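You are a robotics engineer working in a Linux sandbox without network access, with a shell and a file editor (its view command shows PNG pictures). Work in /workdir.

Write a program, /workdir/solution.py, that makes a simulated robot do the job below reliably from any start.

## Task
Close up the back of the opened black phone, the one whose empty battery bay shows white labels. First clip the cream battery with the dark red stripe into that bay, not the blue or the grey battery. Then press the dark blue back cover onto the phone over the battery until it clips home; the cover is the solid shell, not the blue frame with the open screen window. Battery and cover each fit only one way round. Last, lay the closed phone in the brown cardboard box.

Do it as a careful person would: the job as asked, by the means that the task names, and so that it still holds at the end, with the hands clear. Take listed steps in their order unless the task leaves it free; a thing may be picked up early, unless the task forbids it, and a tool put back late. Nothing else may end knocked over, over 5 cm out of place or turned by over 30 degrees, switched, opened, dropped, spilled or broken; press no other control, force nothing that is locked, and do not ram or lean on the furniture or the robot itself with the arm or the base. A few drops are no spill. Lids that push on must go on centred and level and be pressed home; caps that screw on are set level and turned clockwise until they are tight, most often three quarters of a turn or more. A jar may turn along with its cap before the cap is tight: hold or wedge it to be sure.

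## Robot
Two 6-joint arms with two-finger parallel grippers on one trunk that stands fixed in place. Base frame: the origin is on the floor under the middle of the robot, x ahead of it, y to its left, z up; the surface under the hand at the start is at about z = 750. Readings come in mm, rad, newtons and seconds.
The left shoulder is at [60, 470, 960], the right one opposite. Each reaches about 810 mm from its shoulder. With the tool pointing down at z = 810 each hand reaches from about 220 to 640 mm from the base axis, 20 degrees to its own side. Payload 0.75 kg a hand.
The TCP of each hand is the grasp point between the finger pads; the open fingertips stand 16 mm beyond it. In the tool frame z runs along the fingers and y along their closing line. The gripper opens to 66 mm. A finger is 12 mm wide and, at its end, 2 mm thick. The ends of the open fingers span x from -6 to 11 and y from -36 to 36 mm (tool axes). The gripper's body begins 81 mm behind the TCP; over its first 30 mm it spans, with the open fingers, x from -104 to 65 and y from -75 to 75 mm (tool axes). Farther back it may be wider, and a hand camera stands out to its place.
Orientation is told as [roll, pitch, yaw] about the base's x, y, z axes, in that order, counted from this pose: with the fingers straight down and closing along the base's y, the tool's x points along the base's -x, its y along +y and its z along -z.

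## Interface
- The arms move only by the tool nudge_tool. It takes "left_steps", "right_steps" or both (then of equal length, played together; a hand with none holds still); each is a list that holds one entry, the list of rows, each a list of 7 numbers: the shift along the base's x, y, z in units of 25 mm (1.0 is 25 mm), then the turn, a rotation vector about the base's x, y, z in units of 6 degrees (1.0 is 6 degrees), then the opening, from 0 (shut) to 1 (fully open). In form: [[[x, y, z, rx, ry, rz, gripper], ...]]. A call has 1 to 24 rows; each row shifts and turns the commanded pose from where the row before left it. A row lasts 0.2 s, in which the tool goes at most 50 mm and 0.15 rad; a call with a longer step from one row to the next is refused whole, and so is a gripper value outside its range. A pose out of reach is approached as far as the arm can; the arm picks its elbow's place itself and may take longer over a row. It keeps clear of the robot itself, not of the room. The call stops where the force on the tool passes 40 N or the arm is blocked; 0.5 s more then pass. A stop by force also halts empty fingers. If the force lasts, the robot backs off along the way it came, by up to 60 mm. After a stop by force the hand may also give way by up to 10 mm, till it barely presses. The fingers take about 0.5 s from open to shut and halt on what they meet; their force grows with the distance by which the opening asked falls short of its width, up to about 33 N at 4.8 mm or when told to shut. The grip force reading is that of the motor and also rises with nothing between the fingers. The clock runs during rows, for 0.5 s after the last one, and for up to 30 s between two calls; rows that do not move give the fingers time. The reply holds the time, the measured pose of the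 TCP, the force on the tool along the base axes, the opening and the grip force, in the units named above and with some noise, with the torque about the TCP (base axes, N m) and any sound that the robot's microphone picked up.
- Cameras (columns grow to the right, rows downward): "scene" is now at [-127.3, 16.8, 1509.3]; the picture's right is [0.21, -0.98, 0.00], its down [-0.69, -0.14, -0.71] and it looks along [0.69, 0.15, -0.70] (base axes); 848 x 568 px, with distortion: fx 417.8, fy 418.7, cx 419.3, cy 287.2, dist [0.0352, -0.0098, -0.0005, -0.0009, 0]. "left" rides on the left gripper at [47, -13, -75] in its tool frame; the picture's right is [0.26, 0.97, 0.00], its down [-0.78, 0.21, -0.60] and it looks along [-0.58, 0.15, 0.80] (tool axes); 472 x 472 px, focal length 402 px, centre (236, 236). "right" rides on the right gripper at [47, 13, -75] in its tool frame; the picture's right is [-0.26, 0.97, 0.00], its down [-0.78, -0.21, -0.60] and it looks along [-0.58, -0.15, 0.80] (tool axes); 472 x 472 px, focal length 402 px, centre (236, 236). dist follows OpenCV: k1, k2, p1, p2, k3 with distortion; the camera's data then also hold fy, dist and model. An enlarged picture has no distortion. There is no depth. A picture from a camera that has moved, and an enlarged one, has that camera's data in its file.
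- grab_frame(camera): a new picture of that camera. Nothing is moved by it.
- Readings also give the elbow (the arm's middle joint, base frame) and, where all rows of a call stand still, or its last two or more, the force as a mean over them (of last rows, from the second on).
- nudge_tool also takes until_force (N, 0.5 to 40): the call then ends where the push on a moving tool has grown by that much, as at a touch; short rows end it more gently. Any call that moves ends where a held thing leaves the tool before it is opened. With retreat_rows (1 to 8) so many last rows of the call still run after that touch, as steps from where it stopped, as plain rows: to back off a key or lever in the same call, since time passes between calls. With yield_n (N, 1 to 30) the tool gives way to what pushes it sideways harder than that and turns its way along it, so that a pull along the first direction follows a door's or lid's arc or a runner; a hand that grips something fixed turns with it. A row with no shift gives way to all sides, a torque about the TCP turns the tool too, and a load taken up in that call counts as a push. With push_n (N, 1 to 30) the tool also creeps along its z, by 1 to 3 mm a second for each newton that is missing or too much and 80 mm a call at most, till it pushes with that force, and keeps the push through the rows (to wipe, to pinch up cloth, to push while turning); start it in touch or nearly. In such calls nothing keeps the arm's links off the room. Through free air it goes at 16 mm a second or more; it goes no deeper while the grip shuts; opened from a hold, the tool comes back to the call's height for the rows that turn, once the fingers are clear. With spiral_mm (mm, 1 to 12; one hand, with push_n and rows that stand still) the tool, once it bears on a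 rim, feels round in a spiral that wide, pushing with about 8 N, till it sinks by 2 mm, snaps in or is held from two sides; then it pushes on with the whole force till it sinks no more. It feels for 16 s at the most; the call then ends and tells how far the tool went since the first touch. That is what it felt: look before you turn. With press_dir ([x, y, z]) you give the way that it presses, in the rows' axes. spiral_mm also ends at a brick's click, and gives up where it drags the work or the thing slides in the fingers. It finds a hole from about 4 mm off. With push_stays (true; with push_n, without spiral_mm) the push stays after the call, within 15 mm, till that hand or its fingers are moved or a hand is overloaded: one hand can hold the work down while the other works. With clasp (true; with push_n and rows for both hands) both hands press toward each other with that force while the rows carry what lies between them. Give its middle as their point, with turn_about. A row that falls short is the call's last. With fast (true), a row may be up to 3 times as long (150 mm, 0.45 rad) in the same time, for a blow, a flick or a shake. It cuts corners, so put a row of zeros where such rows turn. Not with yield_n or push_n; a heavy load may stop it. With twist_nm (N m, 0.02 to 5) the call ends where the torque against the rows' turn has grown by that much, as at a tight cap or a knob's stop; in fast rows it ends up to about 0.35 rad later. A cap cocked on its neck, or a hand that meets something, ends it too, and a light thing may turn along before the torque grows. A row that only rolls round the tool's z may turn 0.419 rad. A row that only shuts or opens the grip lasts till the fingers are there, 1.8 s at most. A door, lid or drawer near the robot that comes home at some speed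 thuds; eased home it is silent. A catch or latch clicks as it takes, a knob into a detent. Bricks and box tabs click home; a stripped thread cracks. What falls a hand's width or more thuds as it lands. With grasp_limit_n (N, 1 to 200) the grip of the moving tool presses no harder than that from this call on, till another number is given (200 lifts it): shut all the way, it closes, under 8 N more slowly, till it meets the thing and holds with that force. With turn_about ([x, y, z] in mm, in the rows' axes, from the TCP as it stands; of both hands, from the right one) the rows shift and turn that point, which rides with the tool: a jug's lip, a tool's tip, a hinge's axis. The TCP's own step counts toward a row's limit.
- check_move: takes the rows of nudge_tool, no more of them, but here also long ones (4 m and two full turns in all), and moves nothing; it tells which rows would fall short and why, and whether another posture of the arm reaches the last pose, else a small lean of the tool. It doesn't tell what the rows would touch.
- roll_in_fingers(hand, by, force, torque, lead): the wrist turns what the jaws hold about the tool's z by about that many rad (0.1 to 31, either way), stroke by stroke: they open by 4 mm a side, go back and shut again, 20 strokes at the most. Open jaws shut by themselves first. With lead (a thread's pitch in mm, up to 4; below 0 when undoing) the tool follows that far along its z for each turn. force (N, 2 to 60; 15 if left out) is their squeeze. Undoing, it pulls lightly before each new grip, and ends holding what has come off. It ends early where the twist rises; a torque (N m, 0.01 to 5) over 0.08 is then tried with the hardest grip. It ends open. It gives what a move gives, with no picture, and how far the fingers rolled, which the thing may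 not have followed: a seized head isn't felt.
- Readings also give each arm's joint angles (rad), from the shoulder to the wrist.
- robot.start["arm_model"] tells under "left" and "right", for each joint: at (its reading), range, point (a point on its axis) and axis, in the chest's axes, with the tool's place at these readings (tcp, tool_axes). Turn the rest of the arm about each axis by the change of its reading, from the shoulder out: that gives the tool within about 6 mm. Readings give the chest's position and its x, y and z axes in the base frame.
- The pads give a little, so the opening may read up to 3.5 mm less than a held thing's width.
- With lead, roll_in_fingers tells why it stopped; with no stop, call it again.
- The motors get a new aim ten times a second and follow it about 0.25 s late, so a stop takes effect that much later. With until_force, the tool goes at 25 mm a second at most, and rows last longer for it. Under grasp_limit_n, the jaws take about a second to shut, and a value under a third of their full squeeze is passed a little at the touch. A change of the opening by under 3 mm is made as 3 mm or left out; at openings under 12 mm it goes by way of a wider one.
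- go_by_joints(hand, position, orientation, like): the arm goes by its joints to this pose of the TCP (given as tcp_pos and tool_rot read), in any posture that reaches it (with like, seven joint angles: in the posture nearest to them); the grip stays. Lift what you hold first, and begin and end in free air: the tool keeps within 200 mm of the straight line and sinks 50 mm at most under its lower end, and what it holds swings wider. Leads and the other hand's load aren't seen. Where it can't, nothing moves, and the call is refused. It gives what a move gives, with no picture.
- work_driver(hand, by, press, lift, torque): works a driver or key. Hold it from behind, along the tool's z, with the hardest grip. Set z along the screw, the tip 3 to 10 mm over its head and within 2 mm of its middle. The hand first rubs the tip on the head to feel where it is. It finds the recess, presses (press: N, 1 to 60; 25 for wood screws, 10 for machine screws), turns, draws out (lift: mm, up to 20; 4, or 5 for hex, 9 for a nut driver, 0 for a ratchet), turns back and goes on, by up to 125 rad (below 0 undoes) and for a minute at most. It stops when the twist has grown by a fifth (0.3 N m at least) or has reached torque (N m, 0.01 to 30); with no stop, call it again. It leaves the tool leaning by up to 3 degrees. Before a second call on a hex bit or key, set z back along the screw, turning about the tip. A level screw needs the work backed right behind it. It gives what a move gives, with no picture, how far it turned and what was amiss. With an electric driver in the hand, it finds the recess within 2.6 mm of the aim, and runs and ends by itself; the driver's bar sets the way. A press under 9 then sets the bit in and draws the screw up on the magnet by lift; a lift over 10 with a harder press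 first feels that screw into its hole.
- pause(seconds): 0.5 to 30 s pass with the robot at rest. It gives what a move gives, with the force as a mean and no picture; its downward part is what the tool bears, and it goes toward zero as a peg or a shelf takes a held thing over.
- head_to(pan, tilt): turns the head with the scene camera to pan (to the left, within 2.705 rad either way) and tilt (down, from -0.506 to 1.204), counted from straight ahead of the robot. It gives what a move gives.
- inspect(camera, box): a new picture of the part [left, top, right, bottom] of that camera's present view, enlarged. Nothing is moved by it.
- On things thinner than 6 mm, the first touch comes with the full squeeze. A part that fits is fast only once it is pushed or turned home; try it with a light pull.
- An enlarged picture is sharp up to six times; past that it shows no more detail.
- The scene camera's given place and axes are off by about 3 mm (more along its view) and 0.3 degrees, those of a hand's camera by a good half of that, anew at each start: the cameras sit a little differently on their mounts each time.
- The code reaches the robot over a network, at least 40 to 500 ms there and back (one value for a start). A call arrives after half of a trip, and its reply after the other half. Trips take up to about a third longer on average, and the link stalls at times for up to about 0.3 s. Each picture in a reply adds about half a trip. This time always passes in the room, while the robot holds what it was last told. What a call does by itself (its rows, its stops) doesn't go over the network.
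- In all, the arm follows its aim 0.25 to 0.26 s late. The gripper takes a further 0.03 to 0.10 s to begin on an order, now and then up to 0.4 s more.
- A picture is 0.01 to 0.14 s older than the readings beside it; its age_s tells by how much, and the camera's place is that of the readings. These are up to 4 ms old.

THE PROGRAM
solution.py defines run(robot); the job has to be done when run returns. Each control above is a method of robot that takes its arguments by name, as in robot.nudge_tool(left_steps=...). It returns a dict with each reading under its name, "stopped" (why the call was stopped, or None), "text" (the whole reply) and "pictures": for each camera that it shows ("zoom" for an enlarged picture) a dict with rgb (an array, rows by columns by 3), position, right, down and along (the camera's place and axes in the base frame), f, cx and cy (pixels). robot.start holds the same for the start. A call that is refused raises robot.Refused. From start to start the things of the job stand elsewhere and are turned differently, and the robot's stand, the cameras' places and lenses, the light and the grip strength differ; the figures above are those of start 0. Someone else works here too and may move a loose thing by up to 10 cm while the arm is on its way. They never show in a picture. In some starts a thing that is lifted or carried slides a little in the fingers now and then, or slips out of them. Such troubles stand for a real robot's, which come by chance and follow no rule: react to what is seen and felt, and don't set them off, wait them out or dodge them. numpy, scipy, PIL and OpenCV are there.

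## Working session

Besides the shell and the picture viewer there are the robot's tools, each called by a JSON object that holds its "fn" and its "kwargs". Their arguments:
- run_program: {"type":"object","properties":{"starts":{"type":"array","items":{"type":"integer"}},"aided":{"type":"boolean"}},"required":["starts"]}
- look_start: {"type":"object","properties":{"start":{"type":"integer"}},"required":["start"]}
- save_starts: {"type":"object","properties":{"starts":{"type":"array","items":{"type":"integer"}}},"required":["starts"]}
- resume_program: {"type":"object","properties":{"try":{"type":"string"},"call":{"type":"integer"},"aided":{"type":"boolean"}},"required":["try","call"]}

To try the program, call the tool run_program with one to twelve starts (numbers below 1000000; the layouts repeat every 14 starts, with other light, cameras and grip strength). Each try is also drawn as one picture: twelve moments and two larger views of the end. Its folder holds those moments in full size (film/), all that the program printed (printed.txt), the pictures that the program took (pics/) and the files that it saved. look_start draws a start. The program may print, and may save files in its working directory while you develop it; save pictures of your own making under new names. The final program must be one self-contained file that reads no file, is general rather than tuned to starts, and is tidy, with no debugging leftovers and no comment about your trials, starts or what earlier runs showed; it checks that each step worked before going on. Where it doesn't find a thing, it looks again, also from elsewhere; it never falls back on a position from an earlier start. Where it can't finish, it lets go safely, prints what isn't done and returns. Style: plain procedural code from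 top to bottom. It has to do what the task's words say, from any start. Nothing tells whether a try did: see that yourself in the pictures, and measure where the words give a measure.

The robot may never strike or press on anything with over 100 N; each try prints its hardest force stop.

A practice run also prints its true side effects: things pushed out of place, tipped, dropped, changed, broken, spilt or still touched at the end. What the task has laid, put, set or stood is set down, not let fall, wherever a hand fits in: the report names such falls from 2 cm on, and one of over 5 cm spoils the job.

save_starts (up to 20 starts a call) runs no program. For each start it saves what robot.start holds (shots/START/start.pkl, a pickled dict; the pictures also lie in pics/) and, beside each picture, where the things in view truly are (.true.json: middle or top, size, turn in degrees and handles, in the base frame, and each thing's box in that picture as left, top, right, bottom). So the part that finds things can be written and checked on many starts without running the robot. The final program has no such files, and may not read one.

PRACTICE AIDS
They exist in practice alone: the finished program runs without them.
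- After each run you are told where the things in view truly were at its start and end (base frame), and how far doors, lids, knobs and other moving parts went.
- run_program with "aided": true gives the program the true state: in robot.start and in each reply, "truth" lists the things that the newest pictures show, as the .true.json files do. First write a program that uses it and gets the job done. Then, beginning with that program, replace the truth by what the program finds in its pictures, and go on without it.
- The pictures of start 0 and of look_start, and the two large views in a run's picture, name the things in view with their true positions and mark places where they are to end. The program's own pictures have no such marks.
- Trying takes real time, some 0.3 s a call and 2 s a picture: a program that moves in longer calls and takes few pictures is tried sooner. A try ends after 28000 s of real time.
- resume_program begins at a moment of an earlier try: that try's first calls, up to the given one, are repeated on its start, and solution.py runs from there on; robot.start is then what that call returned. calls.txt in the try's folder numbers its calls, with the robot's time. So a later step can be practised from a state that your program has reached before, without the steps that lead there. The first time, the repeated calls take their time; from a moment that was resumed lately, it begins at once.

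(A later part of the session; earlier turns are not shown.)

View /workdir/tmp/a.png

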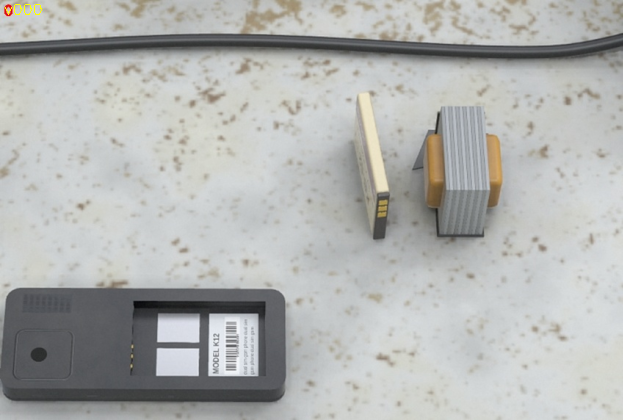

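```bash
cd /workdir && ls && cat build.sh && cat src/a_motion.py
```

```text
__pycache__
ba2.py
ba_finger.py
ba_finger2.py
ba_phone.py
build.sh
dev.py
fric.py
fric2.py
kin.py
last.sh
lib.py
mains
mont.py
mt.py
pics
runs
shots
shots.py
solution.py
src
start0
t_fing.py
t_stiff.py
t_survey.py
tmp
tv.py
vis.py
#!/bin/bash
cd /workdir
if [ -n "$1" ]; then cat src/[a-y]_*.py mains/common.py "$@" > solution.py; else cat src/[a-z]_*.py > solution.py; fi
python3 -m py_compile solution.py
"""Close up a keypad phone: clip in its battery, press on its back cover, lay it in the box.

Poses are 4x4 matrices in the base frame (mm). The head camera finds things, each hand's camera
measures them against its own fingers, and every step is looked at before the next one begins.
"""
import cv2
import numpy as np
from numpy.linalg import inv, norm
from scipy import ndimage
from scipy.spatial.transform import Rotation

HANDS = ("left", "right")
SIDE = {"left": 1, "right": -1}
BENCH = 750.0
FULL_OPEN = 66.0
JOINTS = [0, 1, 3, 4, 5, 6]
DOWN = np.diag([-1.0, 1.0, -1.0, 1.0])
SLACK = np.array([0.8, 2.0, 3.0, 1.5, 3.0, 2.0]) / 1000   # a joint is not turned back for less than this (rad)
GIVE = np.array([0, 5.4, 3.8, 0, 0, 0]) / 1e6             # rad per N mm of shoulder and elbow

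world = {"snaps": 0}
arms = {hand: {} for hand in HANDS}


class Trouble(Exception):
    """A step went wrong; the text says how."""


# ---------------------------------------------------------------- geometry

def shift(x=0.0, y=0.0, z=0.0):
    pose = np.eye(4)
    pose[:3, 3] = x, y, z
    return pose


def spin(vector):
    pose = np.eye(4)
    pose[:3, :3] = Rotation.from_rotvec(vector).as_matrix()
    return pose


def turn(x=0.0, y=0.0, z=0.0):
    return spin(np.radians([x, y, z]))


def rotvec(pose):
    return Rotation.from_matrix(pose[:3, :3]).as_rotvec()


def apply(pose, points):
    return np.asarray(points, float) @ pose[:3, :3].T + pose[:3, 3]


def placed(position, pose):
    """The orientation of pose at another position."""
    result = pose.copy()
    result[:3, 3] = position
    return result


def yaw_of(pose):
    return np.degrees(np.arctan2(pose[1, 0], pose[0, 0]))


def tilt_of(pose):
    return np.degrees(np.arccos(np.clip(pose[2, 2], -1, 1)))


def gap_between(goal, pose):
    """Shift (mm) and rotation vector (rad) that lead from pose to goal."""
    return np.r_[goal[:3, 3] - pose[:3, 3], rotvec(goal @ inv(pose))]


# ---------------------------------------------------------------- arms

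def call(name, **arguments):
    reply = getattr(world["robot"], name)(**arguments)
    if "left_tcp_pos" in reply:
        world["readings"] = reply
    world["snaps"] += "snap" in str(reply.get("heard", ""))
    return reply


def reading(hand, name):
    return np.array(world["readings"][f"{hand}_{name}"])


def read_pose(hand):
    pose = shift(*reading(hand, "tcp_pos"))
    pose[:3, :3] = Rotation.from_euler("xyz", reading(hand, "tool_rot")).as_matrix()
    return pose @ DOWN


def tool_pose(hand):
    """The tool's pose, with the error of the read orientation taken out."""
    pose = read_pose(hand)
    return placed(pose[:3, 3], arms[hand]["skew"] @ pose)


def forward(hand, angles):
    """The read pose of the tool at these joint angles, and its Jacobian."""
    model = world["robot"].start["arm_model"][hand]
    chain = shift(*world["robot"].start["chest position"])
    axes, points = [], []
    for joint, angle in zip(JOINTS, angles):
        axis, point = np.array(model["axis"][joint]), np.array(model["point"][joint])
        axes.append(chain[:3, :3] @ axis)
        points.append(apply(chain, point))
        chain = chain @ shift(*point) @ spin(axis * (angle - model["at"][joint])) @ shift(*-point)
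    tool = shift(*model["tcp"])
    tool[:3, :3] = Rotation.from_matrix(np.transpose(model["tool_axes"])).as_matrix()
    tool = chain @ tool
    return tool, np.vstack([np.cross(axes, tool[:3, 3] - points).T, np.transpose(axes)])


def solve(hand, pose, angles):
    """Joint angles near the given ones for a read pose, or None if it is out of reach."""
    angles = np.array(angles, float)
    for _ in range(40):
        tool, jacobian = forward(hand, angles)
        step = np.linalg.lstsq(jacobian, gap_between(pose, tool), rcond=None)[0]
        angles += step / max(1.0, abs(step).max() / 0.3)
        if abs(step).max() < 1e-5:
            return angles
    return None


def joints_now(hand):
    angles = reading(hand, "joint angles")[JOINTS]
    exact = solve(hand, read_pose(hand), angles)
    return angles if exact is None else exact


def joints_for(hand, goal):
    """Joint angles that bring the tool to goal with some travel to spare, or None."""
    model = world["robot"].start["arm_model"][hand]
    angles = solve(hand, placed(goal[:3, 3], inv(arms[hand]["skew"]) @ goal), np.array(model["at"])[JOINTS])
    if angles is None:
        return None
    angles = (angles + np.pi) % (2 * np.pi) - np.pi
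    low, high = np.array(model["range"])[JOINTS].T
    inside = np.all(angles > low + 0.03) and np.all(angles < high - 0.03)
    return angles if inside and angles[2] > 0.4 and angles[4] > 0.2 else None


def friction(hand, angles):
    """By how much each joint's command must lead the joint to keep it moving (rad)."""
    lever = abs(forward(hand, angles)[1][2, 1])
    return np.array([3.0, 2.8 + 0.0375 * lever, 8.0, 2.0, 3.5, 2.5]) / 1000


def send(hand, rows, **options):
    return call("nudge_tool", **{f"{hand}_steps": [[list(map(float, row)) for row in rows]]}, **options)


def still_rows(hand, count):
    return [[0.0] * 6 + [arms[hand]["opening"] / FULL_OPEN]] * count


def rows_between(hand, commands):
    """Rows that lead the commanded pose through these joint angles."""
    poses = [forward(hand, angles)[0] for angles in commands]
    rows = []
    for before, after in zip(poses, poses[1:]):
        step = gap_between(after, before)
        pieces = int(np.ceil(max(norm(step[:3]) / 48, norm(step[3:]) / 0.145, 1)))
        rows += [[*step[:3] / 25 / pieces, *np.degrees(step[3:]) / 6 / pieces, arms[hand]["opening"] / FULL_OPEN]] * pieces
    return rows


def play(hand, rows):
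    for index in range(0, len(rows), 24):
        stopped = send(hand, rows[index:index + 24])["stopped"]
        if stopped:
            arms[hand]["lead"] = np.zeros(6)
            raise Trouble(f"the {hand} arm was stopped: {stopped}")


def move(hand, goal, pace=22.0):
    """Go straight to goal at pace mm a row, leading every joint by its friction."""
    arm = arms[hand]
    first, last = joints_now(hand), joints_for(hand, goal)
    if last is None:
        raise Trouble(f"the {hand} arm cannot reach {np.round(goal[:3, 3])}")
    origin = read_pose(hand)[:3, 3]
    swing = abs(last - first)[[0, 3, 4, 5]].sum()
    count = int(np.ceil(max(norm(goal[:3, 3] - origin) / pace, swing / min(0.13, 0.012 * pace), 2)))
    width = friction(hand, last)
    lead, dragged = arm["lead"], first
    commands = [first + lead]
    for part in np.arange(1, count + 1) / count:
        between = first + part * (last - first)
        angles = solve(hand, placed(origin + part * (goal[:3, 3] - origin), forward(hand, between)[0]), between)
        angles = between if angles is None else angles
        way = angles - dragged
        moving = abs(way) > np.where(way * lead > 0, 0.0006, SLACK)
        lead = np.where(moving, np.sign(way) * width, np.clip(lead, -width, width))
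        dragged = np.where(moving, angles, dragged)
        commands.append(angles + lead)
    play(hand, rows_between(hand, commands) + still_rows(hand, 1))
    reached = joints_now(hand)
    arm["lead"] = np.where(abs(reached - first) > 0.012, lead, np.clip(last + lead - reached, -width, width))


def bear_down(hand, newtons):
    """Add about this much downward push. Only shoulder and elbow take part, so that the tip does not wander."""
    arm, first = arms[hand], joints_now(hand)
    push = -forward(hand, first)[1][2] * newtons * GIVE
    play(hand, rows_between(hand, [first + arm["lead"] + push * part for part in (0, 0.4, 0.8, 1)]) + still_rows(hand, 2))
    arm["lead"] = arm["lead"] + push - (joints_now(hand) - first)
    return reading(hand, "contact_force")[2]
```

```bash
cd /workdir && cat src/b_vision.py src/c_seeing.py
```

```text
# ---------------------------------------------------------------- what things look like

# An edge's tint weighs red, green and blue so that the inner side of the edge comes out higher.
TINTS = np.array([[-1 / 3] * 3, [1 / 3] * 3, [0.5, 0.5, -1], [-0.7, -0.5, 0.5], [0.7, 0.5, -0.5],
                  [0, -1, 0], [0.8, 0, -0.8]])
DARK, LIGHT, CREAM, BLUE, NOT_BLUE, RED, BROWN = range(7)
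BAY = (-5.0, 49.0, -17.5, 17.5)


def rim(x0, x1, y0, y1, radius, z, gap=2.0):
    """Points round a rounded rectangle: a row holds a point, its outward normal and its tangent."""
    corners = np.array([(x1 - radius, y1 - radius), (x0 + radius, y1 - radius),
                        (x0 + radius, y0 + radius), (x1 - radius, y0 + radius)])
    rows = []
    for index, (first, last) in enumerate(zip(corners, np.roll(corners, -1, axis=0))):
        side = np.pi / 2 * (index + 1)
        count = int(round(norm(last - first) / gap))
        spots = [(first, side - np.pi / 12 * step) for step in (5, 3, 1) if radius]
        spots += [(first + (step + 1) / (count + 1) * (last - first), side) for step in range(count)]
        for spot, angle in spots:
            cos, sin = np.cos(angle), np.sin(angle)
            rows.append([spot[0] + radius * cos, spot[1] + radius * sin, z, cos, sin, 0, -sin, cos, 0])
    return np.array(rows)


def stroke(first, last, normal):
    """Rows like those of rim for a straight edge."""
    way = np.subtract(last, first)
    return np.array([[*(first + part * way), *normal, *way / norm(way)] for part in np.linspace(0.1, 0.9, 12)])


def facing(edge, x=None, but_x=None):
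    """The part of a rim whose normal has (x) or has not (but_x) this x component."""
    return edge[abs(edge[:, 3] - x) < 0.5] if x else edge[abs(edge[:, 3] - but_x) > 0.5]


def model_of(size, *edges):
    """Each edge is (part, when it shows, tint, rim). The origin is the middle of the top face."""
    rows = np.vstack([edge[3] for edge in edges])
    part, shows, tint = (np.concatenate([[edge[field]] * len(edge[3]) for edge in edges]) for field in range(3))
    return {"size": size, "points": rows[:, :3], "normals": rows[:, 3:6], "tangents": rows[:, 6:],
            "part": part, "shows": shows, "tint": tint}


PHONE_BODY = [("body", "back", DARK, rim(-57, 57, -23.5, 23.5, 6.3, 0)),
              ("body", "front", DARK, rim(-57, 57, -23.5, 23.5, 6.3, -9.5))]
BATTERY_MARKS = [("stripe", "always", RED, rim(-23.41, 25.54, -15.72, -6.36, 0, 0)),
                 ("cap", "always", LIGHT, facing(rim(-24.27, 26.5, -16.9, 16.9, 0, 0), x=-1))]
BATTERY_HOME = shift(22, 0, -0.6)
COVER_HOME = shift(0, 0, 1.5)
MODELS = {
    "phone": model_of(
        (114, 47, 10.5), *PHONE_BODY,
        ("bay", "bay wall", DARK, rim(*BAY, 0, 0)),
        ("label", "bay floor", LIGHT, rim(26, 46, -15, 15, 0, -5.86)),
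        ("plates", "bay floor", LIGHT, rim(5, 22, 1.5, 15, 0, -5.86, 3)),
        ("plates", "bay floor", LIGHT, rim(5, 22, -15, -1.5, 0, -5.86, 3))),
    "phone body": model_of((114, 47, 10.5), *PHONE_BODY),
    "loaded phone": model_of(
        (114, 47, 10.5), *PHONE_BODY,
        *[(part, shows, tint, rows + np.r_[BATTERY_HOME[:3, 3], np.zeros(6)]) for part, shows, tint, rows in BATTERY_MARKS]),
    "battery": model_of(
        (53, 34, 5), *BATTERY_MARKS,
        ("body", "back", CREAM, facing(rim(-26.5, 26.5, -16.93, 16.93, 0, -0.7), but_x=-1)),
        ("body", "front", CREAM, facing(rim(-26.5, 26.5, -16.93, 16.93, 0, -5), but_x=-1))),
    "cover": model_of(
        (119, 51.5, 7),
        ("body", "back", BLUE, rim(-59.5, 59.5, -25.73, 25.73, 8.2, -0.55)),
        ("body", "front", BLUE, rim(-59.5, 59.5, -25.73, 25.73, 8.2, -7)),
        ("windows", "front", NOT_BLUE, rim(-53.1, -27.3, -19.8, 4.1, 5.2, 0)),
        ("windows", "back", NOT_BLUE, rim(-53.1, -27.3, -19.8, 4.1, 5.2, -1.45)),
        ("windows", "front", NOT_BLUE, rim(-53.1, -29.3, 12.3, 21.3, 3.2, 0)),
        ("windows", "back", NOT_BLUE, rim(-53.1, -29.3, 12.3, 21.3, 3.2, -1.45))),
    "box": model_of(
        (200, 170, 60),
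        ("body", "back", BROWN, rim(-100, 100, -85, 85, 0, 0, 5)),
        ("body", "front", BROWN, rim(-100, 100, -85, 85, 0, -60, 5))),
    "open fingers": model_of((12, 71, 0), *[edge for side in (-1, 1) for edge in (
        ("tips", "always", DARK, stroke((8.1, 33 * side, 16.4), (-1.67, 33 * side, 16.4), (0, -side, 1))),
        ("insides", "always", DARK, stroke((-1.67, 33 * side, 16.4), (-9.02, 35.1 * side, -3.6), (0, -side, 0))),
        ("outsides", "always", DARK, stroke((8.1, 35.5 * side, 16.4), (12, 44.6 * side, -3.6), (0, side, 0))))]),
}


def corners_of(name, margin=0.0):
    length, width, height = MODELS[name]["size"]
    return np.array([[x * (length / 2 + margin), y * (width / 2 + margin), z]
                     for x in (-1, 1) for y in (-1, 1) for z in (margin, -height)])


def finger_corners(side, opening, margin=0.0):
    """Corners of a finger's last 60 mm, in the tool's frame."""
    inner = opening / 2 - margin
    return np.array([[x, side * y, z] for z, xs, ys in (
        (16.4 + margin, (-1.7 - margin, 8.1 + margin), (inner, inner + 2.5 + 2 * margin)),
        (-43.6, (-24 - margin, 20 + margin), (inner, inner + 30 + 2 * margin))) for x in xs for y in ys])


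# ---------------------------------------------------------------- pictures

def camera_pose(picture):
    pose = shift(*picture["position"])
    pose[:3, :3] = Rotation.from_matrix(np.transpose([picture[axis] for axis in ("right", "down", "along")])).as_matrix()
    return pose


def view_of(picture, pose):
    rgb = picture["rgb"].astype(np.float32)
    return {"rgb": rgb, "pose": pose, "f": picture["f"], "centre": np.array([picture["cx"], picture["cy"]]),
            "hidden": np.zeros(rgb.shape[:2], np.uint8)}


def project(view, points):
    local = apply(inv(view["pose"]), points)
    return view["centre"] + view["f"] * local[..., :2] / np.maximum(local[..., 2:], 1.0)


def sample(image, pixels, outside=0):
    """The image's values at an array of pixel places that has two leading axes."""
    places = (pixels - 0.5).astype(np.float32)
    return cv2.remap(image, places[..., 0], places[..., 1], cv2.INTER_LINEAR,
                     borderMode=cv2.BORDER_CONSTANT, borderValue=(outside,) * 3)


def hide(view, corners):
    """Mark the part of the picture that the body with these corners covers."""
    cv2.fillConvexPoly(view["hidden"], cv2.convexHull(project(view, corners).astype(np.int32)), 255)


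def showing(view, model, pose):
    """Which of the model's edge points can be seen, as far as the thing's own shape goes."""
    points, shows = model["points"], model["shows"]
    sight = apply(inv(pose), view["pose"][:3, 3]) - points
    toward = np.sum(sight * model["normals"], axis=1) / norm(sight, axis=1)
    x, y, _ = (points - sight * points[:, 2:] / sight[:, 2:]).T
    through_bay = (x > BAY[0] + 0.7) & (x < BAY[1] - 0.7) & (abs(y) < BAY[3] - 0.7)
    return np.select([shows == "back", shows == "front", shows == "bay wall", shows == "bay floor"],
                     [toward < 0, toward > 0.02, toward < -0.12, through_bay], True)


def find_edges(view, points, tangents, normals, tints, reach):
    """Search reach mm to both sides of each edge point for a step in its tint.

    Gives the normals of the planes of sight through the steps, which points are in view, and which have a step.
    """
    pixels = project(view, points)
    along = project(view, points + 0.5 * tangents) - pixels
    along /= norm(along, axis=1, keepdims=True) + 1e-9
    across = along[:, ::-1] * [-1, 1]
    across *= np.sign(np.sum(across * (project(view, points + 0.5 * normals) - pixels), axis=1, keepdims=True))
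    span = max(2.0, reach * view["f"] / np.median(norm(points - view["pose"][:3, 3], axis=1)))
    steps = np.arange(-span - 4, span + 4.01, 0.5)
    line = pixels[:, None] + steps[:, None] * across[:, None]
    colours = np.mean([sample(view["rgb"], line + side * along[:, None]) for side in range(-2, 3)], axis=0)
    slope = -2 * ndimage.gaussian_filter1d(np.einsum("nsc,nc->ns", colours, TINTS[tints]), 1.6, axis=1, order=1)
    slope, steps = slope[:, 7:-7], steps[7:-7]
    peaks = (slope[:, 1:-1] > slope[:, :-2]) & (slope[:, 1:-1] >= slope[:, 2:])
    merit = np.where(peaks, slope[:, 1:-1], 0) * np.exp(-0.5 * (steps[1:-1] / span) ** 2)
    best = merit.argmax(axis=1) + 1
    before, peak, after = (slope[np.arange(len(points)), best + step] for step in (-1, 0, 1))
    offset = steps[best] + np.clip(0.25 * (before - after) / np.minimum(before - 2 * peak + after, -1e-6), -0.5, 0.5)
    rays = np.c_[(pixels + offset[:, None] * across - view["centre"]) / view["f"], np.ones(len(points))]
    planes = np.cross(rays, np.c_[along, np.zeros(len(points))]) @ view["pose"][:3, :3].T
    in_view = sample(view["hidden"], line[:, [0, len(line[0]) // 2, -1]], outside=255).max(axis=1) == 0
    return planes / (norm(planes, axis=1, keepdims=True) + 1e-9), in_view, in_view & (merit.max(axis=1) > 0) & (peak > 2.5)


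def fit(view, name, guess, loose, reaches=(3, 2, 1.2, 0.8, 0.5)):
    """The pose that lays the model's edges on the picture's, and for each part the share that matches.

    loose tells how far off the guess may be: mm along and degrees about the base's axes.
    """
    model, pose, eye = MODELS[name], guess, view["pose"][:3, 3]
    stiffness = 1 / np.r_[loose[:3], np.radians(loose[3:])] ** 2
    grain = norm(guess[:3, 3] - eye) / view["f"]
    for reach in reaches:
        planes, in_view, found = find_edges(view, apply(pose, model["points"]), model["tangents"] @ pose[:3, :3].T,
                                            model["normals"] @ pose[:3, :3].T, model["tint"], reach)
        in_view &= showing(view, model, pose)
        found &= in_view
        scale = max(reach / 3, 0.5 * grain)
        for _ in range(5):
            points = apply(pose, model["points"])
            misses = np.sum(planes * (points - eye), axis=1)
            weights = found / (scale ** 2 + misses ** 2) / 4
            jacobian = np.c_[planes, np.cross(points - pose[:3, 3], planes)]
            step = np.linalg.solve(jacobian.T * weights @ jacobian + np.diag(stiffness),
                                   stiffness * gap_between(guess, pose) - jacobian.T @ (weights * misses))
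            pose = placed(pose[:3, 3] + step[:3], spin(step[3:]) @ pose)
    matched = found & (abs(misses) < max(0.35, grain, reaches[-1] / 2))
    shares = {part: matched[model["part"] == part].sum() / max(6, in_view[model["part"] == part].sum())
              for part in set(model["part"])}
    return pose, shares


def search(view, name, middle, half, yaws, grain, count=3):
    """Likely level poses of a thing whose top lies within half (x, y) of middle, the best first."""
    model = MODELS[name]
    border = int(np.ceil((norm(model["size"][:2]) / 2 + model["size"][2] * 1.2) / grain))
    inner = np.ceil(np.divide(half, grain)).astype(int)
    xs, ys = (middle[axis] + grain * np.arange(-inner[axis] - border, inner[axis] + border + 1) for axis in (0, 1))
    pixels = project(view, np.stack(np.broadcast_arrays(xs[:, None], ys, middle[2]), axis=-1))
    blur = 0.5 * grain * view["f"] / norm(middle - view["pose"][:3, 3])
    plane = cv2.GaussianBlur(sample(cv2.GaussianBlur(view["rgb"], (0, 0), blur), pixels), (0, 0), 0.7)
    clear = cv2.erode((sample(view["hidden"], pixels, outside=255) == 0).astype(np.uint8), np.ones((5, 5)))
    responses = {}
    for tint in set(model["tint"]):
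        dx, dy = np.gradient(plane @ TINTS[tint].astype(np.float32))
        for way in range(24):
            drop = -dx * np.cos(way * np.pi / 12) - dy * np.sin(way * np.pi / 12)
            response = np.clip(drop / (np.hypot(dx, dy) + 4), 0, 1) ** 3
            responses[tint, way] = cv2.dilate(np.where(clear, response, 0.15).astype(np.float32), np.ones((2, 2)))
    scores = np.zeros((len(yaws), *(2 * inner + 1)), np.float32)
    for score, yaw in zip(scores, yaws):
        pose = shift(*middle) @ turn(z=yaw)
        seen = showing(view, model, pose)
        points, normals = apply(pose, model["points"][seen]), model["normals"][seen] @ pose[:3, :3].T
        sight = view["pose"][:3, 3] - points
        cells = np.rint((points + sight * (middle[2] - points[:, 2:]) / sight[:, 2:] - middle)[:, :2] / grain + 0.5)
        ways = np.rint(np.arctan2(normals[:, 1], normals[:, 0]) * 12 / np.pi).astype(int) % 24
        for (row, column), tint, way in zip(np.clip(cells.astype(int) + border, 0, 2 * border), model["tint"][seen], ways):
            score += responses[tint, way][row:row + score.shape[0], column:column + score.shape[1]]
        score /= seen.sum()
    peaks = np.argwhere(scores == ndimage.maximum_filter(scores, (5, 9, 9), mode="nearest"))
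    peaks = peaks[np.argsort(-scores[tuple(peaks.T)])[:count]]
    return [shift(xs[row + border], ys[column + border], middle[2]) @ turn(z=yaws[index]) for index, row, column in peaks]


# ---------------------------------------------------------------- finding things

LEVEL = [10, 10, 1, 0.5, 0.5, 10]
ANYHOW = [10, 10, 8, 4, 4, 8]
CLOSE = [2, 2, 2, 1, 1, 1.5]
NEAR_AREA = (np.array([350.0, 20.0]), np.array([130.0, 250.0]))
FAR_AREA = (np.array([570.0, 0.0]), np.array([170.0, 230.0]))


def merit_of(shares):
    return np.mean(list(shares.values()))


def head_view(corners):
    """An enlarged picture from the head camera that takes in these points."""
    pixels = project(world["head"], corners)
    limit = np.array(world["head"]["rgb"].shape[1::-1])
    box = np.r_[np.clip(pixels.min(axis=0), 0, limit - 20), np.clip(pixels.max(axis=0), 20, limit)]
    picture = call("inspect", camera="scene", box=[int(edge) for edge in box])["pictures"]["zoom"]
    return view_of(picture, camera_pose(picture))


def turn_head(pan, tilt):
    call("head_to", pan=pan, tilt=tilt)
    picture = call("grab_frame", camera="scene")["pictures"]["scene"]
    world["head"] = view_of(picture, camera_pose(picture))


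def area_view(area):
    middle, half = area
    return head_view([[*(middle + (half + 30) * [x, y]), z] for x in (-1, 1) for y in (-1, 1) for z in (BENCH, BENCH + 50)])


def colour_at(view, pose, xs, ys):
    spots = apply(pose, [[[x, y, 0] for x in np.linspace(*xs, 9)] for y in np.linspace(*ys, 9)])
    return np.median(sample(view["rgb"], project(view, spots)).reshape(-1, 3), axis=0) + 1


def has_colours(view, name, pose):
    if name == "battery":
        cream, stripe = colour_at(view, pose, (-18, 24), (-4, 15)), colour_at(view, pose, (-20, 24), (-14, -8))
        return cream[0] > 1.08 * cream[2] and stripe[0] > 1.12 * stripe[1] and cream[1] > 1.15 * stripe[1]
    if name == "cover":
        shell = colour_at(view, pose, (-20, 50), (-20, 20))
        return shell[2] > 1.15 * shell[0]
    return True


def spot(view, name, area, heights):
    """The pose of a thing that lies in the area with its top at one of these heights, or None."""
    big = name == "box"
    found = []
    for height in heights:
        for guess in search(view, name, np.array([*area[0], height]), area[1], np.arange(0, 360, 4), 4 if big else 2):
            pose, shares = fit(view, name, guess, [10, 10, 4, 3, 3, 10] if big else LEVEL,
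                               (10, 6, 4, 3, 2) if big else (4, 3, 2, 1.2, 0.8))
            if merit_of(shares) > 0.68 and has_colours(view, name, pose):
                found.append((merit_of(shares), pose))
    return max(found, key=lambda entry: entry[0])[1] if found else None


def hand_view(hand):
    """A picture from the hand's camera, placed by the corrected pose of the tool, with the fingers masked."""
    arm = arms[hand]
    picture = call("grab_frame", camera=hand)["pictures"][hand]
    tool = camera_pose(picture) @ inv(arm["given mount"])
    tool = placed(tool[:3, 3], arm["skew"] @ tool)
    view = view_of(picture, tool @ arm["mount"])
    view["tool"] = tool
    for side in (-1, 1):
        hide(view, apply(tool, finger_corners(side, reading(hand, "opening"), 0.8)))
    return view


def calibrate(hand):
    """Find where the camera really sits on the hand from how it sees the open fingers."""
    arm = arms[hand]
    view = view_of(call("grab_frame", camera=hand)["pictures"][hand], arm["given mount"])
    fits = [fit(view, "open fingers", shift(z=depth), [3, 3, 3, 0.05, 0.05, 0.05], (5, 4, 3, 2, 1.2, 0.8, 0.5))
            for depth in (0, -3, 3)]
    fingers, shares = max(fits, key=lambda entry: merit_of(entry[1]))
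    arm["mount"] = inv(fingers) @ arm["given mount"]
    return merit_of(shares) > 0.85


def locate(view, name, guess, span=0):
    """A thing's pose in a hand's picture and how well it matches; span is how far from the guess to search."""
    guesses = [guess]
    for rise in (0, -8, 8) if span else ():
        guesses += search(view, name, guess[:3, 3] + [0, 0, rise], (span, span), yaw_of(guess) + np.arange(-12, 13, 3), 1.5, 2)
    fits = [fit(view, name, start, ANYHOW, (5, 4, 3, 2, 1.2, 0.8, 0.5)) for start in guesses]
    pose, shares = max(fits, key=lambda entry: merit_of(entry[1]))
    return pose, shares


def learn_skew(hand, view, seen, level):
    """Correct the tool's orientation so that a thing seen in the view lies as it is known to; gives its new pose."""
    change = shift(*view["tool"][:3, 3]) @ placed([0, 0, 0], level @ inv(seen)) @ shift(*-view["tool"][:3, 3])
    arms[hand]["skew"] = placed([0, 0, 0], change) @ arms[hand]["skew"]
    return change @ seen
```

```bash
cd /workdir && cat src/d_handling.py mains/common.py mains/flow1.py; cat shots.py lib.py last.sh
```

```text
# ---------------------------------------------------------------- handling

def grip_at(x, depth, turned=False, lean=0.0):
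    """The tool's pose in a thing's frame, with the fingertips astride it at x and depth mm under its top."""
    return shift(x, 0, -depth) @ turn(z=180 * turned) @ turn(y=lean) @ shift(3.2, 0, 16.4) @ DOWN


def level(pose):
    return placed(pose[:3, 3], turn(z=yaw_of(pose)))


def outward(hand, pose):
    way = pose[:2, 3] - [60, 470 * SIDE[hand]]
    return way / norm(way)


def before(hand, goal, height):
    """A pose on the slanting way down to goal, along which no joint has to turn back."""
    x, y = outward(hand, goal)
    return shift(*height * np.array([-0.35 * x - 0.2 * y * SIDE[hand], -0.35 * y + 0.2 * x * SIDE[hand], 1])) @ goal


def set_opening(hand, opening):
    arms[hand]["opening"] = opening
    play(hand, still_rows(hand, 2))


def rise(hand, height, pace=10.0):
    move(hand, shift(z=height) @ tool_pose(hand), pace)


def park(hand):
    move(hand, shift(250, SIDE[hand] * 330, 960) @ DOWN, 35)


def begin(robot):
    world.update(robot=robot, readings=robot.start)
    for hand in HANDS:
        mount = inv(read_pose(hand)) @ camera_pose(robot.start["pictures"][hand])
        arms[hand].update({"skew": np.eye(4), "lead": np.zeros(6), "opening": FULL_OPEN, "given mount": mount, "mount": mount})
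    for hand in HANDS:
        park(hand)
    turn_head(0.0, 1.0)
    for hand in HANDS:
        calibrate(hand)


def look(hand, name, guess, span=0, held=None, least=0.6):
    """Where the hand's camera sees a thing, and the view; held is the name and grip of what blocks the view."""
    view = hand_view(hand)
    if held:
        hide(view, apply(view["tool"] @ held[1], corners_of(held[0], 1.0)))
    pose, shares = locate(view, name, guess, span)
    note(view, name, pose, shares)
    if merit_of(shares) < least:
        raise Trouble(f"the {name} is not where the {hand} hand expects it")
    return pose, view


def pick_up(hand, name, pose, grip, opening, tolerance, flat=True):
    """Take a thing that lies about at pose; gives its pose in the tool's frame and where it lay."""
    set_opening(hand, opening)
    move(hand, before(hand, pose @ grip, 45), 30)
    seen, view = look(hand, name, pose, 20)
    pose = learn_skew(hand, view, seen, level(pose)) if flat else seen
    for _ in range(5):
        for height in (22, 9, 0):
            move(hand, before(hand, pose @ grip, height), 5)
            pose, view = look(hand, name, pose)
        miss = (inv(pose) @ view["tool"] @ inv(grip))[:3, 3]
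        log("miss", miss)
        if np.all(abs(miss) < tolerance):
            break
        rise(hand, 30)
    else:
        raise Trouble(f"the fingers do not come to the right place at the {name}")
    set_opening(hand, 0)
    if abs(reading(hand, "opening") + 1 - MODELS[name]["size"][1]) > 3.5:
        raise Trouble(f"the fingers missed the {name}")
    rise(hand, 22, 6)
    return in_hand(hand, name, inv(grip)), pose


def in_hand(hand, name, held):
    """Measure anew how a thing sits in the fingers."""
    if reading(hand, "opening") < MODELS[name]["size"][1] - 5:
        raise Trouble(f"the {name} has slipped out of the fingers")
    pose, view = look(hand, name, tool_pose(hand) @ held)
    return inv(view["tool"]) @ pose


def press(hand, most, step=4.0, until_snap=False):
    """Bear down until the push reads most newtons, or something snaps; tells whether it did."""
    snaps = world["snaps"]
    for _ in range(25):
        push = bear_down(hand, step)
        log("press", reading(hand, "contact_force"), tool_pose(hand)[:3, 3])
        if push >= most or norm(reading(hand, "contact_force")) > 35 or (until_snap and world["snaps"] > snaps):
            break
    return world["snaps"] > snaps


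def leaning(phone, corner, own_corner, tilt, offset):
    """Pose of a part, tilted by (roll, pitch), whose own corner lies at offset from a corner of the phone."""
    return phone @ shift(*np.add(corner, offset)) @ turn(*tilt) @ shift(*np.negative(own_corner))


def note(*arguments):
    pass


def log(*arguments):
    pass

import sys,pickle,os
def desc(p): return f"{p[:3,3].round(1)} rpy {Rotation.from_matrix(p[:3,:3]).as_euler('xyz',degrees=True).round(1)}"
def sh(s): return ' '.join(f'{k}:{v:.2f}' for k,v in sorted(s.items()))
def extra(r):
    return [l for l in r['text'].split('\n') if not l.startswith(('left_','right_','time','chest','head pan')) and 'joints allow' not in l]
NCALL=[0]
_call=call
def call(name,**a):
    r=_call(name,**a); NCALL[0]+=1
    if name in('nudge_tool','pause') and (extra(r) or r['stopped']): print('   #',NCALL[0],r['time'],r['stopped'],extra(r))
    return r
SHOT=[0]
def shot(view,items,tag=''):
    im=(255*(view['rgb'][...,::-1]/255.)**.75).astype(np.uint8).copy()
    for name,pose in items:
        m=MODELS[name]; s=showing(view,m,pose)
        for a in project(view,apply(pose,m['points'][s])):
            if 0<a[0]<im.shape[1] and 0<a[1]<im.shape[0] and not view['hidden'][int(a[1]),int(a[0])]: cv2.circle(im,(int(a[0]*4-2),int(a[1]*4-2)),3,(0,255,0),-1,cv2.LINE_AA,2)
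    cv2.putText(im,f'{SHOT[0]} {tag}',(5,20),0,.6,(0,0,255),2); cv2.imwrite(f'v{SHOT[0]:03d}.jpg',im); SHOT[0]+=1
def keep(tag,**kw):
    pickle.dump((arms,{k:v for k,v in world.items() if k not in('robot','readings')},world['robot'].start.get('arm_model'),kw),open(f'/workdir/tmp/state_{tag}.pkl','wb')); print('KEPT',tag,'call',NCALL[0])
def restore(robot,tag):
    a,w,m,kw=pickle.load(open(f'/workdir/tmp/state_{tag}.pkl','rb'))
    for h in HANDS: arms[h].update(a[h])
    world.update(w); world.update(robot=robot,readings=robot.start)
    if 'left_tcp_pos' not in robot.start: call('pause',seconds=.5)
    return kw
def note(view,name,pose,shares):
    print(f'  [{SHOT[0]}] #{NCALL[0]}',name,desc(pose),sh(shares)); shot(view,[(name,pose)],name)
def log(*a): print('  ',*a)
def run(robot):
    sys.stdout=open('out.txt','w',buffering=1); np.set_printoptions(suppress=True,linewidth=250,precision=1)
    test(robot)
def test(robot):
    begin(robot)
    v=area_view(NEAR_AREA)
    phone=spot(v,'phone',NEAR_AREA,[760.5]); bat=spot(v,'battery',NEAR_AREA,[790]); cover=spot(v,'cover',NEAR_AREA,[784])
    print(desc(phone),desc(bat),desc(cover))
    place=shift(270,(bat[1,3]+cover[1,3])/2,760.5)@turn(z=-90)
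    h='right'
    grip=grip_at(0,6,turned=False)
    held,lay=pick_up(h,'phone',phone,grip,60,(5,2.5,2))
    print('held',desc(held@grip) )
    goal=placed([*place[:2,3],lay[2,3]],place)@inv(held)
    move(h,before(h,goal,22),15)
    held=in_hand(h,'phone',held)
    move(h,before(h,goal,3),5); press(h,8,3)
    set_opening(h,60); rise(h,30)
    phone,_=look(h,'phone',place,15)
    rise(h,30)
    grip=grip_at(0,2.8,turned=True)
    held,lay=pick_up(h,'battery',bat,grip,50,(3,1.5,.8))
    print('held',desc(inv(held)@inv(grip)))
    s=1
    pose=lambda off,tilt=(-4*s,-5):leaning(phone,(-5,17.5*s,0),(-26.5,17*s,-5),tilt,off)@inv(held)
    move(h,before(h,pose((4,-2.5*s,0)),35),20)
    held=in_hand(h,'battery',held)
    phone,_=look(h,'phone body',phone,15,('battery',held))
    keep('bat',phone=phone,held=held,cover=cover)
    print('heard',world['snaps'])
    for up in (20,8):
        move(h,before(h,pose((4,-2.5*s,0)),up),5)
        phone,v=look(h,'phone body',phone,0,('battery',held))
    def rel(tag):
        nonlocal held
        held=in_hand(h,'battery',held)
        p,v=look(h,'phone body',phone,0,('battery',held),0)
        b=inv(p)@v['tool']@held
        print(tag,'corner',apply(b,[-26.5,17*s,-5])-[-5,17.5*s,0],desc(b),'phone moved',desc(inv(phone)@p),reading(h,'contact_force'))
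    h0=held
    for off in ((4,-2.5*s,-3),(4,1.5*s,-3.5),(-2,1.5*s,-4)):
        held_=held; held=h0; g=pose(off); held=held_
        move(h,g,3); rel(off)
    set_opening(h,44); rise(h,22,6)
    phone,_=look(h,'loaded phone',phone,8)
    b,_=look(h,'battery',phone@BATTERY_HOME,0,None,0); print('battery in phone',desc(inv(phone)@b))
    set_opening(h,14)
    g=phone@grip_at(22,0.6,True)
    move(h,before(h,g,3),5); print('snap',press(h,22,4,True)); rise(h,25)
    set_opening(h,66); phone,_=look(h,'loaded phone',phone,8)
    rise(h,40); park(h)
    keep('cov',phone=phone,cover=cover)
import sys,glob
from mont import mont
d=sys.argv[1] if sys.argv[1]!='-' else sorted(glob.glob('runs/*'))[-1]
fs=sorted(glob.glob(d+'/v*.jpg'))
if len(sys.argv)>2: fs=[fs[int(i)] for i in sys.argv[2:]]
mont(fs,'tmp/a.png',min(4,len(fs)) if len(fs)!=6 else 3,350 if len(fs)>6 else 420)
import glob,numpy as np,cv2,pickle,json,time
exec(''.join(open(f).read() for f in sorted(glob.glob('/workdir/src/[a-y]_*.py'))))
from mont import mont
np.set_printoptions(suppress=True,linewidth=200,precision=2)
def draw(view,items,gamma=.8,hidden=False):
    im=(255*(view['rgb'][...,::-1]/255.)**gamma).astype(np.uint8).copy()
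    if hidden: im[view['hidden']>0,2]=120
    for name,pose in items:
        m=MODELS[name]; s=showing(view,m,pose)
        for a in project(view,apply(pose,m['points'][s])): cv2.circle(im,(int(a[0]*4-2),int(a[1]*4-2)),3,(0,255,0),-1,cv2.LINE_AA,2)
    return im
def desc(p): return f"{p[:3,3].round(1)} rpy {Rotation.from_matrix(p[:3,:3]).as_euler('xyz',degrees=True).round(1)}"
def sh(s): return {str(k):round(float(v),2) for k,v in s.items()}
def loadpic(f):
    j=json.load(open(f[:-4]+'.json')); j['rgb']=cv2.imread(f)[...,::-1].copy(); return j
#!/bin/bash
# prints out.txt of the newest run, makes tmp/a.png from the listed shots
cd /workdir; d=$(ls -d runs/* | tail -1); echo $d; cat $d/out.txt; tail -5 $d/printed.txt
```

```bash
cd /workdir && ls runs; cat runs/016*/out.txt; tail -12 runs/016*/calls.txt | cut -c1-600; cat mains/peek.py; ls runs/016*/ runs/016*/film; ls tmp
```

```text
002_start0
003_start0
004_start13
005_start3
006_start1
007_start10
007_start4
008_start2
009_start2
010_start2
011_start2
012_start14
012_start15
012_start16
012_start17
012_start18
012_start19
012_start20
013_start3
014_start3
015_start3
016_start3
017_start3
[315.5  28.8 762.1] rpy [  0.2  -0.8 -26.4] [353.6 -89.2 790.4] rpy [ 0.  -0.5 -0.1] [353.3 162.5 785.9] rpy [ 0.5 -1.  -0.4]
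  [0] #10 phone [313.4  23.2 759.5] rpy [ -0.1  -1.4 -28.3] bay:1.00 body:1.00 label:1.00 plates:1.00
  [1] #12 phone [311.6  22.7 759.8] rpy [ -0.    0.2 -26.4] bay:1.00 body:1.00 label:1.00 plates:1.00
  [2] #14 phone [311.6  22.6 759.6] rpy [ -0.2   0.3 -26.4] bay:1.00 body:0.95 label:1.00 plates:1.00
  [3] #16 phone [311.5  22.5 759.6] rpy [ -0.1   0.4 -26.4] bay:1.00 body:0.89 label:1.00 plates:1.00
   miss [-0.7  0.9  1.3]
  [4] #19 phone [310.6  23.2 780.7] rpy [ -0.3   0.4 -26.3] bay:1.00 body:1.00 label:1.00 plates:1.00
held [-0.7  0.   1.3] rpy [ 0.2 -0.1 -0.1]
  [5] #21 phone [270.4  27.1 781.8] rpy [  1.3  -1.6 -89.9] bay:0.91 body:1.00 label:1.00 plates:1.00
   press [ -4.8 -11.4   5.1] [271.1  34.  771.5]
   press [2.3 6.  9.3] [271.1  34.  771.2]
  [6] #27 phone [272.1  38.1 759.6] rpy [ -0.9   1.3 -90.2] bay:1.00 body:1.00 label:0.92 plates:1.00
  [7] #32 battery [350.9 -94.5 790. ] rpy [ 0.4 -1.1 -0. ] body:1.00 cap:1.00 stripe:1.00
  [8] #34 battery [350.  -95.1 789. ] rpy [ 0.4  0.7 -0.1] body:1.00 cap:1.00 stripe:1.00
  [9] #36 battery [350.2 -95.2 789.4] rpy [ 0.4  0.7 -0. ] body:1.00 cap:1.00 stripe:1.00
  [10] #38 battery [350.  -95.4 789.2] rpy [0.4 0.8 0. ] body:1.00 cap:1.00 stripe:1.00
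   miss [1.2 0.4 0.2]
  [11] #41 battery [350.5 -92.3 811.8] rpy [1.8 0.8 0. ] body:0.82 cap:1.00 stripe:1.00
held [ 1.2 -0.  -0.2] rpy [-0.8 -0.3 -0.2]
   # 42 58.9 stopped in row 6 (right hand): the held thing left the tool; the commanded pose is now the measured one ['stopped in row 6 (right hand): the held thing left the tool; the commanded pose is now the measured one']
31 47.7 s nudge_tool
32 47.8 s grab_frame
33 50.2 s nudge_tool
34 50.3 s grab_frame
35 52.0 s nudge_tool
36 52.1 s grab_frame
37 53.4 s nudge_tool
38 53.5 s grab_frame
39 54.8 s nudge_tool
40 56.4 s nudge_tool
41 56.6 s grab_frame
42 58.9 s nudge_tool
def test(robot):
    world.update(robot=robot,readings=robot.start)
    for h in HANDS: arms[h].update(skew=np.eye(4),lead=np.zeros(6),opening=66.)
    print(reading('right','opening'),desc(tool_pose('right')))
    for h in HANDS:
        set_opening(h,66); rise(h,40); park(h)
    turn_head(0,1.)
    v=head_view([[250,-150,750],[250,100,750],[420,0,790]]); shot(v,[])
runs/016_start3/:
calls.txt
film
film.png
out.txt
pics
printed.txt
solution.py
v000.jpg
v001.jpg
v002.jpg
v003.jpg
v004.jpg
v005.jpg
v006.jpg
v007.jpg
v008.jpg
v009.jpg
v010.jpg
v011.jpg

runs/016_start3/film:
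00_0s.png
01_6s.png
02_6s.png
03_13s.png
04_18s.png
05_25s.png
06_31s.png
07_36s.png
08_43s.png
09_50s.png
10_56s.png
11_59s.png
a.png
bat.png
cov.png
fviews.pkl
scenes0.png
scenes1.png
scenes2.png
scenes3.png
state_bat.pkl
```

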